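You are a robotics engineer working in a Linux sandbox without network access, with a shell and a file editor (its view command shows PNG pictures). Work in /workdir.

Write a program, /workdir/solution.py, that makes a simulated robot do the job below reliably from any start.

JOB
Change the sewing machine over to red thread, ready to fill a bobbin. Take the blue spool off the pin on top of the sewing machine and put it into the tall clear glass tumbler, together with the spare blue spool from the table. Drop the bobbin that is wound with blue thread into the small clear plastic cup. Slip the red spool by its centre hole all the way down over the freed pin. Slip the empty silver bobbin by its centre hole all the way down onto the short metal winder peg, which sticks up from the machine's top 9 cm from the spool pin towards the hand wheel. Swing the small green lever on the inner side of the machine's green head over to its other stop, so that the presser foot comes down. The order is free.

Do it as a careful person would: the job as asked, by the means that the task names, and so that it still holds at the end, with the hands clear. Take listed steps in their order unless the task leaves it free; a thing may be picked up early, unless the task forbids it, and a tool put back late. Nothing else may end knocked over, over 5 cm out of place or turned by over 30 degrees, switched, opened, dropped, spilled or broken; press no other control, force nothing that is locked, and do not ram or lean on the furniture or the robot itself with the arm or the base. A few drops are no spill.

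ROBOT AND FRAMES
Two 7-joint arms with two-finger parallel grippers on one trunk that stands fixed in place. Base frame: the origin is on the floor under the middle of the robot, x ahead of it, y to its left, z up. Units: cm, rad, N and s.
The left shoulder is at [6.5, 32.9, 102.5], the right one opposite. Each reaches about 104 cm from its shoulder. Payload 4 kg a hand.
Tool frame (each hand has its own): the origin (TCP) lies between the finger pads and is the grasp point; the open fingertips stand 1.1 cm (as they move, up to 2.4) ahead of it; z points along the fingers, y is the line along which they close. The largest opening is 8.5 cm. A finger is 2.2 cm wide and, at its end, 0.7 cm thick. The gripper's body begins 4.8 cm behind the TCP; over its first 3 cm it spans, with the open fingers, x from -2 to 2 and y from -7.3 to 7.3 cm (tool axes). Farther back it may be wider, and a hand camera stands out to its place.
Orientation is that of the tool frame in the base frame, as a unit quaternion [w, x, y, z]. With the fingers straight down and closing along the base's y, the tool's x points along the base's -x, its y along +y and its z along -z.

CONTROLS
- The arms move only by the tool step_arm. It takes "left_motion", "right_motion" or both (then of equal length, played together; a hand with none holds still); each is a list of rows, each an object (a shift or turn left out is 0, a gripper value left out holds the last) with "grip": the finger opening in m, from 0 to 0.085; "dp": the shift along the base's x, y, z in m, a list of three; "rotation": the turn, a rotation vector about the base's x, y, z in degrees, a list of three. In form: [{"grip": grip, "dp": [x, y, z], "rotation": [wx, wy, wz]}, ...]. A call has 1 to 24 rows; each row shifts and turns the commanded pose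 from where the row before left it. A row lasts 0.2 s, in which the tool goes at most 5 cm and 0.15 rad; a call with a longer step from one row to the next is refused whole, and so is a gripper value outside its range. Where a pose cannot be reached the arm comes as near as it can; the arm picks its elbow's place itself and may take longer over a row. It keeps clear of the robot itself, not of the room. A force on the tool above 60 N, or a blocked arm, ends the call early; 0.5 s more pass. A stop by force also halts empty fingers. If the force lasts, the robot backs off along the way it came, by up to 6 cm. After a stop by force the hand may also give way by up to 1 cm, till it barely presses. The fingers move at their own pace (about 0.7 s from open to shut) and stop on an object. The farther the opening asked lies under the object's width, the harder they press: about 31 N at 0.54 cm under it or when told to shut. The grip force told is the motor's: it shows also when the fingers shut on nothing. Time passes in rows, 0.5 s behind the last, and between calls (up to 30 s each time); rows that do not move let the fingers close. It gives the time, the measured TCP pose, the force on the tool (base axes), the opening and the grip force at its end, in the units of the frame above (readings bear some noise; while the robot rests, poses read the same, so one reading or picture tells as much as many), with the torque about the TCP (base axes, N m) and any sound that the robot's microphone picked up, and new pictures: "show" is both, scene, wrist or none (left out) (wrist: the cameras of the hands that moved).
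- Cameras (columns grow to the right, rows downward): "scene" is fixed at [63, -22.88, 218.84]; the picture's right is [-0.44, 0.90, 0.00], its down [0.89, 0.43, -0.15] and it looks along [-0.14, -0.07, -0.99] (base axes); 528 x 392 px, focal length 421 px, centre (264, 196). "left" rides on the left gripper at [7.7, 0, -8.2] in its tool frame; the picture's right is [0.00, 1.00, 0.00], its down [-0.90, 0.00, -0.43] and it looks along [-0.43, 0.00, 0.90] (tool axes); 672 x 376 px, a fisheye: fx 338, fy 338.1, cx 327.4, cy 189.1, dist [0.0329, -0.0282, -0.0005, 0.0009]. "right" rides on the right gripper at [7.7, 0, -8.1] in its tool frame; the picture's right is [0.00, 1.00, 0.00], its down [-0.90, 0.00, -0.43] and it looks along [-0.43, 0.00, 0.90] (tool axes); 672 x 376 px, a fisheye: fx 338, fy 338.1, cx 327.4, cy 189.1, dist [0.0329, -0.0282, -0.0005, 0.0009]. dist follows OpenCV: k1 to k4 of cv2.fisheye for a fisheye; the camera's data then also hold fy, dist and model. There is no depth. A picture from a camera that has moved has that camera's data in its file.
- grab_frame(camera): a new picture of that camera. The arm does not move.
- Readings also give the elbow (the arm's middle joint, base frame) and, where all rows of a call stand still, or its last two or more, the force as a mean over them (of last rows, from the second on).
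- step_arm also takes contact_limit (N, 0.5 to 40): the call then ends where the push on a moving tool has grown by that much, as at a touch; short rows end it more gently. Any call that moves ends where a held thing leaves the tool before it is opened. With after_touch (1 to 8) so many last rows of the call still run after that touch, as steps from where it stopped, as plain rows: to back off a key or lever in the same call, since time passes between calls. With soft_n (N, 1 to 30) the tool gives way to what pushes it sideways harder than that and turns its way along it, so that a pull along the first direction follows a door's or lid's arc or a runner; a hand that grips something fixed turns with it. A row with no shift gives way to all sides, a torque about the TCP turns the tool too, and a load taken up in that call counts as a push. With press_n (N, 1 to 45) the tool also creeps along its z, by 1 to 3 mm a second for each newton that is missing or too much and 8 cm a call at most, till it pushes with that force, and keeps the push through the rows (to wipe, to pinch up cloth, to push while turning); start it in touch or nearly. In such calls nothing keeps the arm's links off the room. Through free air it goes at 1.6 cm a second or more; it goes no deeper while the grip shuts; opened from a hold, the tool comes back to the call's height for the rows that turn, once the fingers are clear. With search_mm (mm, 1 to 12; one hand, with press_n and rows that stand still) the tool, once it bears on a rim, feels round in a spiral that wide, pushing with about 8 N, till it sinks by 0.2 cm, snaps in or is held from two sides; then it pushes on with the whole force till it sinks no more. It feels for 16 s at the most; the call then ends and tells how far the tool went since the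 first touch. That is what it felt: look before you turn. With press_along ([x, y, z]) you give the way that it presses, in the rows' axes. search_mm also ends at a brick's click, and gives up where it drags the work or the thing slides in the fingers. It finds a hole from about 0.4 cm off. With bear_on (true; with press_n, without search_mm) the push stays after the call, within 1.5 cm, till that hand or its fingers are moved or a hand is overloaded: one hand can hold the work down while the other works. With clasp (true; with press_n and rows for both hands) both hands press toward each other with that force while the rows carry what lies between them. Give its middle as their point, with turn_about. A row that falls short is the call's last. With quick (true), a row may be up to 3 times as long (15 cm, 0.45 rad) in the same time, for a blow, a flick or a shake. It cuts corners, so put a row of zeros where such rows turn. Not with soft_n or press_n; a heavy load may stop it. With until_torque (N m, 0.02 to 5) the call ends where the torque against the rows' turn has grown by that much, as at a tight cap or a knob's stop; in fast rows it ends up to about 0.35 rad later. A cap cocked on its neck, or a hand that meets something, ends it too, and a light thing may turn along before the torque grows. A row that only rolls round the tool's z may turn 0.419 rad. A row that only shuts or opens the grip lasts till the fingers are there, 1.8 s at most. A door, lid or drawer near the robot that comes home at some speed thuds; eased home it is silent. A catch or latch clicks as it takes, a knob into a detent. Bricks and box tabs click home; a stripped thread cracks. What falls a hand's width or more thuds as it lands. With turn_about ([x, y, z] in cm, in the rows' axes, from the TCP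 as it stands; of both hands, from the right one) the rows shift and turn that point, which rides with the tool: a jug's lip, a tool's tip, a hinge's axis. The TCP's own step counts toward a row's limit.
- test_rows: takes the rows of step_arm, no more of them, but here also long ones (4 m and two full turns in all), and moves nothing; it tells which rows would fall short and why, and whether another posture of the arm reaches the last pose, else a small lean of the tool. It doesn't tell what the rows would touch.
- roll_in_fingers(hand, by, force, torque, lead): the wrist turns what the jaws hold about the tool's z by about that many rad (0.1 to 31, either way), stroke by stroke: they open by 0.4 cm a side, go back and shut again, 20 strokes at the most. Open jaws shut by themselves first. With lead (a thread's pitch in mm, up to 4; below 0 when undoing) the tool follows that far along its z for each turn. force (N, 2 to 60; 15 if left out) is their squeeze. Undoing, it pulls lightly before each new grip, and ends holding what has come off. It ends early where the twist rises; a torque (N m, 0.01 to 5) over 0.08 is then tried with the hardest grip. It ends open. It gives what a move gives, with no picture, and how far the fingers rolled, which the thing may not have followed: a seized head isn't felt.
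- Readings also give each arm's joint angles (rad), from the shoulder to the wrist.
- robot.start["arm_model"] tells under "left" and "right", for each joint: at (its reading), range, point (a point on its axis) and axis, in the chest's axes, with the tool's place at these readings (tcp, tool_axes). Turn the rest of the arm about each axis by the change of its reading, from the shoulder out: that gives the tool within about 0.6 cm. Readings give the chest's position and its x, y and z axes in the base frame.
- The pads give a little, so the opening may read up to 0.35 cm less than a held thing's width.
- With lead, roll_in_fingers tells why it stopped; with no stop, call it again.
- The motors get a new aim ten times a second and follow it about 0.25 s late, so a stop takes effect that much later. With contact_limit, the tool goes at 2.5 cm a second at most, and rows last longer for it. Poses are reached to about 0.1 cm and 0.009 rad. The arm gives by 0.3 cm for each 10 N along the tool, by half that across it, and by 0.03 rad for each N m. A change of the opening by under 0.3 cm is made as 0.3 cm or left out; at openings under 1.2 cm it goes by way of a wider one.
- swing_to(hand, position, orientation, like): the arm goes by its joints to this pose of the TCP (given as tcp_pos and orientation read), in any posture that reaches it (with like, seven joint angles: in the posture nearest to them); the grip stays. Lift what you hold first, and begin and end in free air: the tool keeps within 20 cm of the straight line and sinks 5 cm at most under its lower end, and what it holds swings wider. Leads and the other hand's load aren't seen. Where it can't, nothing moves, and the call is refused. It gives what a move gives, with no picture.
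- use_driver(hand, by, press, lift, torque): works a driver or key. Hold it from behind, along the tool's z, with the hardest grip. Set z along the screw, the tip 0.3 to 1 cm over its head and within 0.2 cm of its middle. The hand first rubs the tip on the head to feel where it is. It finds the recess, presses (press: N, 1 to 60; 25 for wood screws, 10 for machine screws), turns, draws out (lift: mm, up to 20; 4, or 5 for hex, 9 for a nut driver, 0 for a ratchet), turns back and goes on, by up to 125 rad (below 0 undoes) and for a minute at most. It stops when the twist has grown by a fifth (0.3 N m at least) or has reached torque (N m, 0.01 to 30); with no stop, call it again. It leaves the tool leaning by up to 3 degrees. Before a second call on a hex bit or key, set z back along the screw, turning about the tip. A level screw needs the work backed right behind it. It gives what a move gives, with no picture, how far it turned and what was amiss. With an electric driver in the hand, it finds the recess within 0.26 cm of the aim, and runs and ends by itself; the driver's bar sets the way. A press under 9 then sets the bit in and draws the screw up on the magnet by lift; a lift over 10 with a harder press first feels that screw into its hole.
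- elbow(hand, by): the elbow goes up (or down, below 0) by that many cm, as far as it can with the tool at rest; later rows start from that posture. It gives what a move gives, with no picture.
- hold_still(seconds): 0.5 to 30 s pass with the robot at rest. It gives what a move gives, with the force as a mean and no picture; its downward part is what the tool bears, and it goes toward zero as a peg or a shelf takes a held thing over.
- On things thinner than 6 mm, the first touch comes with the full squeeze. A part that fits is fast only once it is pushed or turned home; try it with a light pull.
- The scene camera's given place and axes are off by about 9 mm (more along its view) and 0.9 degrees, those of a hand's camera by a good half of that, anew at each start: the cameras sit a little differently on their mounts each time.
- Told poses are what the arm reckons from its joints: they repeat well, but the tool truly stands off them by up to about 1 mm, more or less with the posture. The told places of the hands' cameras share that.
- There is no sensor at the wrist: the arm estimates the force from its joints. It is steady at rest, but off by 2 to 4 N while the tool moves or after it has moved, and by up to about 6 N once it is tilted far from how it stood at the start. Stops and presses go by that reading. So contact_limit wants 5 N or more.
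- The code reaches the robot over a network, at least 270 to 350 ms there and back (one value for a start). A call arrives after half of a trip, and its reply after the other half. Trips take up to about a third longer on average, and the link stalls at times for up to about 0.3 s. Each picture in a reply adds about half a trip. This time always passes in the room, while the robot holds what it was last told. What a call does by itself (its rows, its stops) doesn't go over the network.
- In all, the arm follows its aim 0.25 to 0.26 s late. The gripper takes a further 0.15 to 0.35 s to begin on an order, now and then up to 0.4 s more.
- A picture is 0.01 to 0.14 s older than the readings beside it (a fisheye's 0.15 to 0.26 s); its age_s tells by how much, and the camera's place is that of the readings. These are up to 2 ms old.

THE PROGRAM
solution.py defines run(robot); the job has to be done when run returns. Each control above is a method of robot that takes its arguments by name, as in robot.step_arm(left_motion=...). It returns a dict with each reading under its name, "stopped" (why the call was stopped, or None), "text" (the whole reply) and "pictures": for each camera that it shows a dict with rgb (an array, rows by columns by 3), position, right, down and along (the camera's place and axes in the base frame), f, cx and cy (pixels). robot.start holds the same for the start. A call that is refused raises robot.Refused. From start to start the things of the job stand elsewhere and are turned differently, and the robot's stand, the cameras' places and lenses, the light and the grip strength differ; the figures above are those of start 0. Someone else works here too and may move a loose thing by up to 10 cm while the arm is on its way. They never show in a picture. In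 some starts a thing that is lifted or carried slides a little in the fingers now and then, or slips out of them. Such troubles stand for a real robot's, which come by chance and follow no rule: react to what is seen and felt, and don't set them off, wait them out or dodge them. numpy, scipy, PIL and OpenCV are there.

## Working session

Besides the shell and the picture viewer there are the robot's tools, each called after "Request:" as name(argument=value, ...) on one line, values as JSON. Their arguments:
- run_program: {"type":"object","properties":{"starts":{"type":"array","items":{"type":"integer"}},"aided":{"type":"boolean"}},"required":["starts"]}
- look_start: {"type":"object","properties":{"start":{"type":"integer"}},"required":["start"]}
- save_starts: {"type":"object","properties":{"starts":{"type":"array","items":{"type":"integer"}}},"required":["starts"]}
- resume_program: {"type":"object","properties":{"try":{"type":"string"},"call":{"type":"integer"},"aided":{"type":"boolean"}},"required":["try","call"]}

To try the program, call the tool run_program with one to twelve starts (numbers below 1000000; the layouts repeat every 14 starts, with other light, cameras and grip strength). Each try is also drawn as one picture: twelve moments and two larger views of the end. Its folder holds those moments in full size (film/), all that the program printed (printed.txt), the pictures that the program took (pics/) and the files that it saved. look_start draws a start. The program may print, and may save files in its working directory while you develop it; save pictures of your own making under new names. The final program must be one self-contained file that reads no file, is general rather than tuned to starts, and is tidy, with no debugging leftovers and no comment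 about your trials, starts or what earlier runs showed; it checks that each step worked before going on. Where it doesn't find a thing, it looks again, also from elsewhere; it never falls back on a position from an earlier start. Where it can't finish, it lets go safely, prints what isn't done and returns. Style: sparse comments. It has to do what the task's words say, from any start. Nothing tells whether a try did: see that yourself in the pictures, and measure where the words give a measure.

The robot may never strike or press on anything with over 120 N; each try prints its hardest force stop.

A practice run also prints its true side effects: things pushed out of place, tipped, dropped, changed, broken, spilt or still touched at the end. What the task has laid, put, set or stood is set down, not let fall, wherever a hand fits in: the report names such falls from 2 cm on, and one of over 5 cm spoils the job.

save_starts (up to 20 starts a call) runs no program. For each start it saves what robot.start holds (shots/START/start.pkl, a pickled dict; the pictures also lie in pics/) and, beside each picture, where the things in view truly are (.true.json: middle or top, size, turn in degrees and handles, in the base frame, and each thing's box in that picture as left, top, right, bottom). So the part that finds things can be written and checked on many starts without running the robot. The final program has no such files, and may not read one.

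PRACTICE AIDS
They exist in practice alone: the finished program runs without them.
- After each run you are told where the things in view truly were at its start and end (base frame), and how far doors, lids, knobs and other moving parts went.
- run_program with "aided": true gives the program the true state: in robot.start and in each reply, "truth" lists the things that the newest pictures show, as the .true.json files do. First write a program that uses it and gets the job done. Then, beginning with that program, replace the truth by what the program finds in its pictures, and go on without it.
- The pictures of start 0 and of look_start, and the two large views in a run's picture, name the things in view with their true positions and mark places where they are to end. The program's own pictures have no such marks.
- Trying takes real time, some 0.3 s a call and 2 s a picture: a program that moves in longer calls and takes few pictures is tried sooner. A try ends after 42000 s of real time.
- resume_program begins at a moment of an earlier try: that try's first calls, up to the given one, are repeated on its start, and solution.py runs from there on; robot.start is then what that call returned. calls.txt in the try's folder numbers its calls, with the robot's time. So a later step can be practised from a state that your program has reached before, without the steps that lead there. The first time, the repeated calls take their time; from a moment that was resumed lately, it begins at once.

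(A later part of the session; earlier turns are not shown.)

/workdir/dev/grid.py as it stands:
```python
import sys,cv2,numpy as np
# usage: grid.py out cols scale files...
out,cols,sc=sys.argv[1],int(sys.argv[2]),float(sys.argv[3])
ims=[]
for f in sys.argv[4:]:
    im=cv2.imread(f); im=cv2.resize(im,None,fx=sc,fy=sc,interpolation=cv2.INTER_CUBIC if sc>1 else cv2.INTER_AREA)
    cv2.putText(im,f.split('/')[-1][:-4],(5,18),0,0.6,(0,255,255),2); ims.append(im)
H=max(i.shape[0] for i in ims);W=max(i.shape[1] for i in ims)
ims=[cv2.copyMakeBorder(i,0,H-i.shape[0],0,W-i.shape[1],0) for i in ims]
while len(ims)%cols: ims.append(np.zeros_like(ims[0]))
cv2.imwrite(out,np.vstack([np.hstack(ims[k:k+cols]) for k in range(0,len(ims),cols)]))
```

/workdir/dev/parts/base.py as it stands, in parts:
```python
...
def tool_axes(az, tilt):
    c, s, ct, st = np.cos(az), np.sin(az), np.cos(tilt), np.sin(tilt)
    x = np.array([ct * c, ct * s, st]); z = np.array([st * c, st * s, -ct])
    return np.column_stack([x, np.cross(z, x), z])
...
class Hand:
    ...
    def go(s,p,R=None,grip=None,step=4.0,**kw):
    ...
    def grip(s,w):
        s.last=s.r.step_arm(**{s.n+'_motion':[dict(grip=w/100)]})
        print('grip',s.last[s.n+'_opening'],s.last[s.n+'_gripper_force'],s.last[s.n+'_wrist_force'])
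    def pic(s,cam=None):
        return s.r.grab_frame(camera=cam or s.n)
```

View /workdir/dev/z.png

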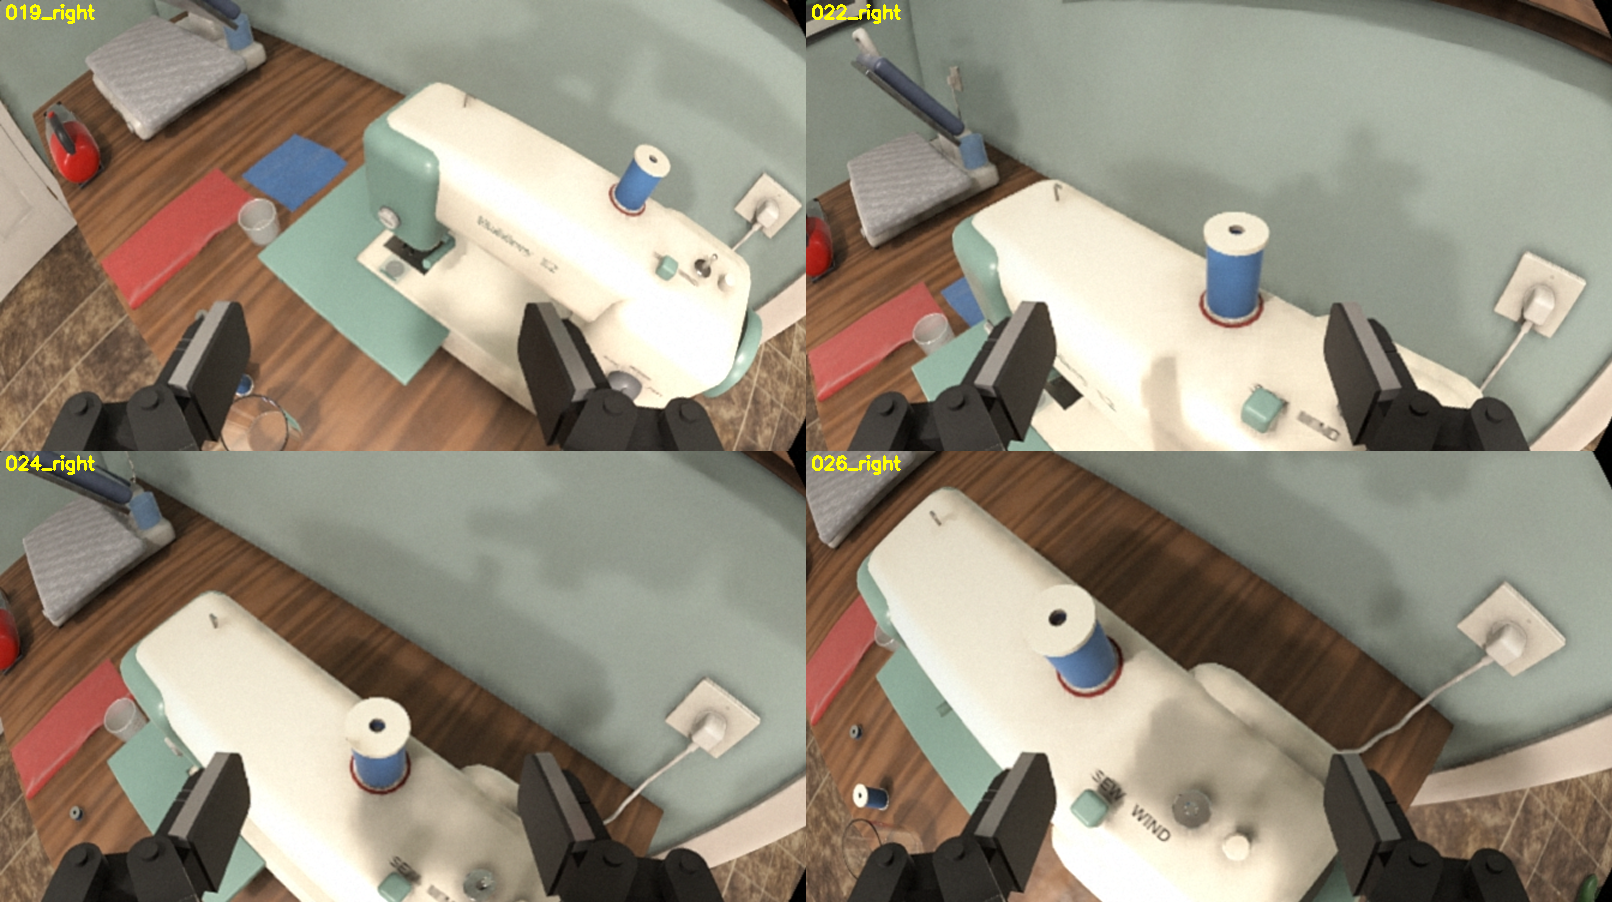

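```bash
cd /workdir; cat > dev/parts/ex1.py <<'E'
def run(robot):
    D=np.radians
    o=np.array([47.,-57,0]);M=lambda *p:o+np.array(p,float)
    h=Hand(robot,'right')
    h.go([30,-45,120],tool_axes(D(-100),D(0)))
    h.go(M(5,28,112),tool_axes(D(0),D(30)))
    r=h.pic(); print(r['text']); print(r['taken'].keys() if hasattr(r['taken'],'keys') else r['taken'])
    h.go(M(25,26,108),tool_axes(D(0),D(35)));h.pic()
    h.go(M(16.7,34.2,96),tool_axes(D(0),D(45)));h.pic()
    h.go(M(12,34.2,96),tool_axes(D(0),D(60)));h.pic()
    h.go(M(5,34.2,91),tool_axes(D(0),D(80)));h.pic()
    h.go(M(3,27.6,90),tool_axes(D(0),D(45)));h.pic()
    h.go(M(3,27.6,85),tool_axes(D(0),D(45)));h.pic()
    h.go(M(-1,25,86),tool_axes(D(20),D(70)));h.pic()
    h.go(M(3,25,102),tool_axes(D(-10),D(60)));h.pic()
    h.go(M(36.9,30.3,97),tool_axes(D(0),D(50)));h.pic()
    h.go(M(36.9,30.3,87),tool_axes(D(-10),D(45)));h.pic()
    h.go(M(39,16,93),tool_axes(D(-10),D(50)));h.pic()
    h.go(M(8,22,102),tool_axes(D(-40),D(70)));h.pic()
    h.go(M(9,15,98),tool_axes(D(-50),D(85)));h.pic()
    h.go(M(-3,20,120),tool_axes(D(-50),D(70)))
    h.go(M(-12,8,113),tool_axes(D(-50),D(85)));h.pic()
    h.go(M(-9.5,3,114),tool_axes(D(-60),D(60)));h.pic()
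    h.go(M(-8.5,2,113.5),tool_axes(D(-60),D(45)));h.pic()
    h.go(M(-4,5,120),tool_axes(D(-40),D(45)));h.pic()
    h.go(M(0,0,120),tool_axes(D(-40),D(45)),grip=5);h.pic()
    h.go(M(0,0,113.5),tool_axes(D(-40),D(45)));h.pic()
    h.grip(0);h.pic()
    h.go(M(0,0,116.5));h.pic()
    h.go(M(0,0,120.5));h.pic()
    h.go(M(0,0,122.5));h.pic()
    h.go(M(-4,4,121),tool_axes(D(-40),D(60)));h.pic()
    h.go(M(-4,10,116),tool_axes(D(-40),D(80)));h.pic()
    h.pic('scene');h.pic('left')
E
cat dev/parts/base.py dev/parts/ex1.py > solution.py
```

```text
(no output)
```

Request:
run_program(starts=[4], aided=true)

```text
start 4: the program ran to its end; ended at 68 s after 56 calls; force stops 0; side effects: spool in use is still touched; picture: runs/004_start4/film.png
truly, at the start (base frame, cm): thread spool middle [47.0, -57.0, 111.5], turned 90.0 degrees; tumbler middle [63.7, -22.8, 84.6], turned 169.0 degrees; thread spool middle [72.0, -24.5, 82.5], turned 80.0 degrees; bobbin middle [83.9, -26.7, 80.6], turned -144.0 degrees; dosing cup middle [88.2, -43.0, 82.6], turned -64.0 degrees; thread spool middle [44.2, -22.6, 82.5], turned -134.0 degrees; spool pin top [47.0, -57.0, 109.1], turned 180.0 degrees; bobbin middle [50.0, -29.4, 80.6], turned 167.0 degrees; bobbin winder top [38.5, -55.0, 109.4], turned 180.0 degrees; presser foot lever middle [59.7, -49.1, 97.7], turned to 50.0 degrees (shut 0.0, open 50.0); sewing machine hand wheel middle [29.6, -55.0, 102.5], turned to -0.0 degrees (shut 0.0, open 360.0); sewing machine plug middle [25.0, -83.7, 100.0], turned -180.0 degrees; bobbin winder spindle middle [38.5, -55.0, 109.7], turned to 0.0 degrees (shut 0.0, open 360.0); bobbin winder slider middle [41.8, -52.1, 109.8], slid to 0.0 (shut 0.0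, open 2.0); sewing machine speed dial middle [37.5, -46.9, 99.0], turned to 55.0 degrees (shut 0.0, open 110.0); sewing machine cord middle [28.2, -76.4, 84.1]
truly, at the end (base frame, cm): thread spool middle [44.0, -47.8, 114.3], turned 83.0 degrees; tumbler middle [63.7, -22.8, 84.6], turned 169.0 degrees; thread spool middle [72.0, -24.5, 82.5], turned 80.0 degrees; bobbin middle [83.9, -26.7, 80.6], turned -144.0 degrees; dosing cup middle [88.2, -43.0, 82.6], turned -64.0 degrees; thread spool middle [44.2, -22.6, 82.5], turned -134.0 degrees; spool pin top [47.0, -57.0, 109.1], turned -180.0 degrees; bobbin middle [50.0, -29.4, 80.6], turned 167.0 degrees; bobbin winder top [38.5, -55.0, 109.4], turned -180.0 degrees; presser foot lever middle [59.7, -49.1, 97.7], turned to 49.9 degrees (shut 0.0, open 50.0); bobbin winder spindle middle [38.5, -55.0, 109.7], turned to 0.0 degrees (shut 0.0, open 360.0); sewing machine speed dial middle [37.5, -46.9, 99.0], turned to 55.0 degrees (shut 0.0, open 110.0); sewing machine hand wheel middle [29.6, -55.0, 102.5], turned to -0.0 degrees (shut 0.0, open 360.0); sewing machine middle [56.0, -50.8, 96.7], turned -180.0 degrees; sewing machine power switch middle [34.5, -46.9, 90.5], turned to -0.0 degrees (shut 0.0, open 50.0); sewing machine run button middle [66.0, -48.1, 98.5], slid to -0.0 (shut 0.0, open 0.3)
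truly, parts that move: presser foot lever turns from 0 (shut) to 50 (open) degrees: 50 at the start, 49.9 to 50 on the way, 49.9 at the end; sewing machine hand wheel turns from 0 (shut) to 360 (open) degrees: -0 at the start, -0 to -0 on the way, -0 at the end; bobbin winder spindle turns from 0 (shut) to 360 (open) degrees: 0 at the start, 0 to 0 on the way, 0 at the end; bobbin winder slider slides from 0 (shut) to 20 (open) mm: 0 at the start, 0 to 0 on the way, 0 at the end; sewing machine speed dial turns from 0 (shut) to 110 (open) degrees: 55 at the start, 55 to 55 on the way, 55 at the end; sewing machine power switch turns from 0 (shut) to 50 (open) degrees: -0 at the start, -0 to -0 on the way, -0 at the end; sewing machine run button slides from 0 (shut) to 3 (open) mm: -0 at the start, -0 to -0 on the way, -0 at the end; sewing machine needle bar slides from 0 (shut) to 14 (open) mm: -0 at the start, -0 to -0 on the way, -0 at the end
3.1] F [2.0, 0.1, -0.8] op 8.53 stopped in row 4 (right hand): the arm was blocked (upper arm on something outside); the commanded pose is now the measured one
go [ 86. -41.  93.] err [-2.24  0.74  2.09] q [-0.6   1.11 -1.2   1.45  1.98  0.85 -1.33] elb [36.19, -54.98, 121.91] F [0.6, 0.7, -0.4] op 8.53 stopped in row 7 (right hand): the arm was blocked (upper arm on something outside); the commanded pose is now the measured one
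go [ 55. -35. 102.] err [-0.06  0.04 -0.03] q [-0.19  0.71 -1.07  2.23  1.8   1.74 -2.55] elb [32.51, -38.9, 134.59] F [0.5, 1.0, -0.1] op 8.53 
go [ 56. -42.  98.] err [ 0.01 -0.06  0.07] q [ 0.08  0.89 -0.52  2.22  1.89  1.83 -2.93] elb [38.4, -31.11, 129.3] F [1.3, 0.4, -2.1] op 8.53 
go [ 44. -37. 120.] err [-0.06  0.06 -0.06] q [-0.09 -0.02 -0.82  2.05  1.23  1.43 -2.01] elb [4.42, -33.62, 144.51] F [1.3, 1.5, -1.1] op 8.53 
go [ 35. -49. 113.] err [2.39 3.1  1.86] q [-0.83 -0.33 -1.18  2.53  1.53  0.98 -2.41] elb [-4.3, -23.09, 142.12] F [0.8, 0.6, -2.3] op 8.53 
go [ 37.5 -54.  114. ] err [ 0.09  0.07 -0.01] q [-0.5  -0.27 -0.45  2.26  1.13  0.81 -1.72] elb [-4.3, -28.11, 143.01] F [0.0, 1.0, -0.9] op 8.53 
go [ 38.5 -55.  113.5] err [-0.05 -0.09 -0.05] q [-0.29 -0.2  -0.11  2.04  0.74  0.89 -1.23] elb [-2.2, -31.1, 143.67] F [2.0, -0.4, 0.9] op 8.53 
go [ 43. -52. 120.] err [0.05 0.03 0.06] q [-0.14 -0.26  0.07  1.86  0.47  0.86 -0.67] elb [-4.49, -31.99, 143.21] F [1.7, 0.7, -1.2] op 8.53 
go [ 47. -57. 120.] err [-0.09 -0.01 -0.01] q [-0.14 -0.13  0.22  1.77  0.36  0.78 -0.5 ] elb [0.6, -32.81, 144.19] F [0.4, -0.4, -0.9] op 5.04 
go [ 47.  -57.  113.5] err [-0.04  0.08 -0.03] q [-0.18 -0.1   0.19  1.96  0.47  0.57 -0.63] elb [1.8, -32.82, 144.4] F [0.9, -0.2, 0.8] op 5.04 
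grip 2.88 45.3 [0.6, 0.1, -0.1]
go [ 47.  -57.  116.5] err [ 0.05  0.   -0.03] q [-0.16 -0.12  0.2   1.88  0.42  0.67 -0.56] elb [1.21, -32.81, 144.3] F [0.5, -0.1, 0.1] op 2.84 
go [ 47.  -57.  120.5] err [ 0.   -0.01  0.  ] q [-0.15 -0.13  0.21  1.76  0.37  0.79 -0.5 ] elb [0.59, -32.69, 144.2] F [-0.9, 1.2, 0.1] op 2.84 
go [ 47.  -57.  122.5] err [ 0.01 -0.07 -0.03] q [-0.14 -0.13  0.21  1.7   0.35  0.85 -0.47] elb [0.5, -32.78, 144.21] F [1.2, -1.3, -1.1] op 2.84 
go [ 43. -53. 121.] err [-0.05  0.03  0.06] q [-0.52 -0.35 -0.21  2.09  0.66  0.49 -0.86] elb [-7.11, -26.19, 141.91] F [1.1, 1.0, -1.7] op 2.84 
go [ 43. -47. 116.] err [ 0.09 -0.04 -0.08] q [-1.53 -0.81 -0.9   2.52  0.59 -0.35 -1.15] elb [3.88, -2.08, 131.0] F [1.4, 0.4, 0.1] op 2.84
```

```bash
cd /workdir; head -c 3000 runs/004_start4/printed.txt; L=($(ls runs/004_start4/pics/*right.png)); echo ${#L[@]}; python3 dev/grid.py dev/z.png 2 1.2 ${L[@]:1:6}; python3 dev/grid.py dev/z2.png 2 1.2 ${L[@]:7:6}; python3 dev/grid.py dev/z3.png 2 1.2 ${L[@]:13:6};python3 dev/grid.py dev/z4.png 2 1.2 ${L[@]:19:8}
```

```text
go [ 30 -45 120] err [-0.04  0.    0.03] q [-1.37 -0.11 -0.76  1.43 -0.07  1.79 -1.15] elb [4.31, -28.09, 144.19] F [-0.5, -0.3, -0.1] op 8.53 
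go [ 52. -29. 112.] err [ 0.07  0.04 -0.05] q [-0.89  0.06 -1.06  1.72  0.15  0.89 -0.22] elb [6.51, -35.0, 144.5] F [-0.2, 1.1, -0.5] op 8.53 
taken

go [ 72. -31. 108.] err [ 0.02 -0.08  0.09] q [-0.41  0.55 -0.78  1.35  0.66  0.83 -0.49] elb [25.29, -42.29, 138.69] F [0.6, 0.9, 0.6] op 8.53 
go [ 63.7 -22.8  96. ] err [-0.01  0.04 -0.1 ] q [ 0.19  0.4  -0.11  2.01  1.74  0.23 -1.92] elb [22.31, -30.41, 141.21] F [0.1, 0.5, 0.5] op 8.53 
go [ 59.  -22.8  96. ] err [-0.03 -0.04  0.01] q [ 0.04  0.46 -0.42  2.35  2.51  0.81 -2.73] elb [24.4, -32.9, 140.29] F [0.8, 0.8, 0.0] op 8.53 
go [ 52.  -22.8  91. ] err [4.11 0.02 2.95] q [-0.02  0.74 -0.64  2.53  2.56  1.42 -2.78] elb [34.01, -34.2, 133.9] F [0.0, -0.7, -0.6] op 8.53 
go [ 50.  -29.4  90. ] err [5.07 6.05 3.52] q [-0.39  1.14 -1.35  2.53  2.42  1.75 -2.2 ] elb [40.71, -48.28, 120.73] F [-0.5, 1.5, -0.4] op 8.53 stopped in row 1 (right hand): the arm was blocked (upper arm on something outside); the commanded pose is now the measured one
go [ 50.  -29.4  85. ] err [5.18 5.84 9.19] q [-0.38  1.08 -1.31  2.53  2.43  1.72 -2.24] elb [39.91, -47.63, 122.8] F [0.6, -1.2, -1.4] op 8.53 stopped in row 1 (right hand): the arm was blocked (upper arm on something outside); the commanded pose is now the measured one
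go [ 46. -32.  86.] err [ 9.46  8.76 10.3 ] q [-0.39  1.09 -1.36  2.53  2.43  1.77 -2.17] elb [39.8, -47.91, 122.6] F [0.1, -0.6, 0.0] op 8.53 stopped in row 1 (right hand): the arm was blocked (upper arm on something outside); the commanded pose is now the measured one
go [ 50. -32. 102.] err [ 4.76  7.41 -4.71] q [-0.43  1.12 -1.5   2.53  2.34  1.82 -2.12] elb [39.69, -49.7, 121.39] F [2.9, -0.2, 0.8] op 8.53 
go [ 83.9 -26.7  97. ] err [-26.52   2.56   0.79] q [-0.48  1.06 -1.46  2.44  2.35  1.66 -2.06] elb [37.79, -50.72, 123.49] F [-1.2, 0.2, -0.4] op 8.53 stopped in row 3 (right hand): the arm was blocked (upper arm on something outside); the commanded pose is now the measured one
go [ 83.9 -26.7  87. ] err [-17.94   1.75   8.94] q [-0.5   1.07 -1.37  2.14  2.32  1.4  -1.91] elb [37.7, -51.49, 123.1] F [2.0, 0.1, -0.8] op 8.53 stopped in row 4 (right hand): the arm was blocked (upper arm on something outside); the commanded pose is now the measured one
go [ 86. -41.  93.] err [-2.24  0.74  2.09] q [-0.6   1.11 -1.2   1.45  1.98  0.85 -1.33] elb [36.19, -54.98, 121.91] F [0.6, 0.7, -0.4] op 8.53 stopped in row 7 (right hand): the arm was blocked (upper arm on something outside); the commanded pose is now the measured one
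go [ 55. -35. 102.] err [-0.06  0.04 -0.03] q [-0.19  0.71 -1.07  2.23  1.8   1.74 -2.55] elb [32.51, -38.9, 134.59] F [0.5, 1.0, -0.1] op 8.53 
go [ 56. -42.  98.] err [ 0.01 -0.06  0.07] q [ 0.08  0.89 -0.52  2.22  1.89  1.83 -2.93] elb [38.4, -31.11, 129.3] F [1.3, 0.4, -2.1] op 8.53 
go [ 44. -37. 120.] err [-0.06  0.06 -027
```

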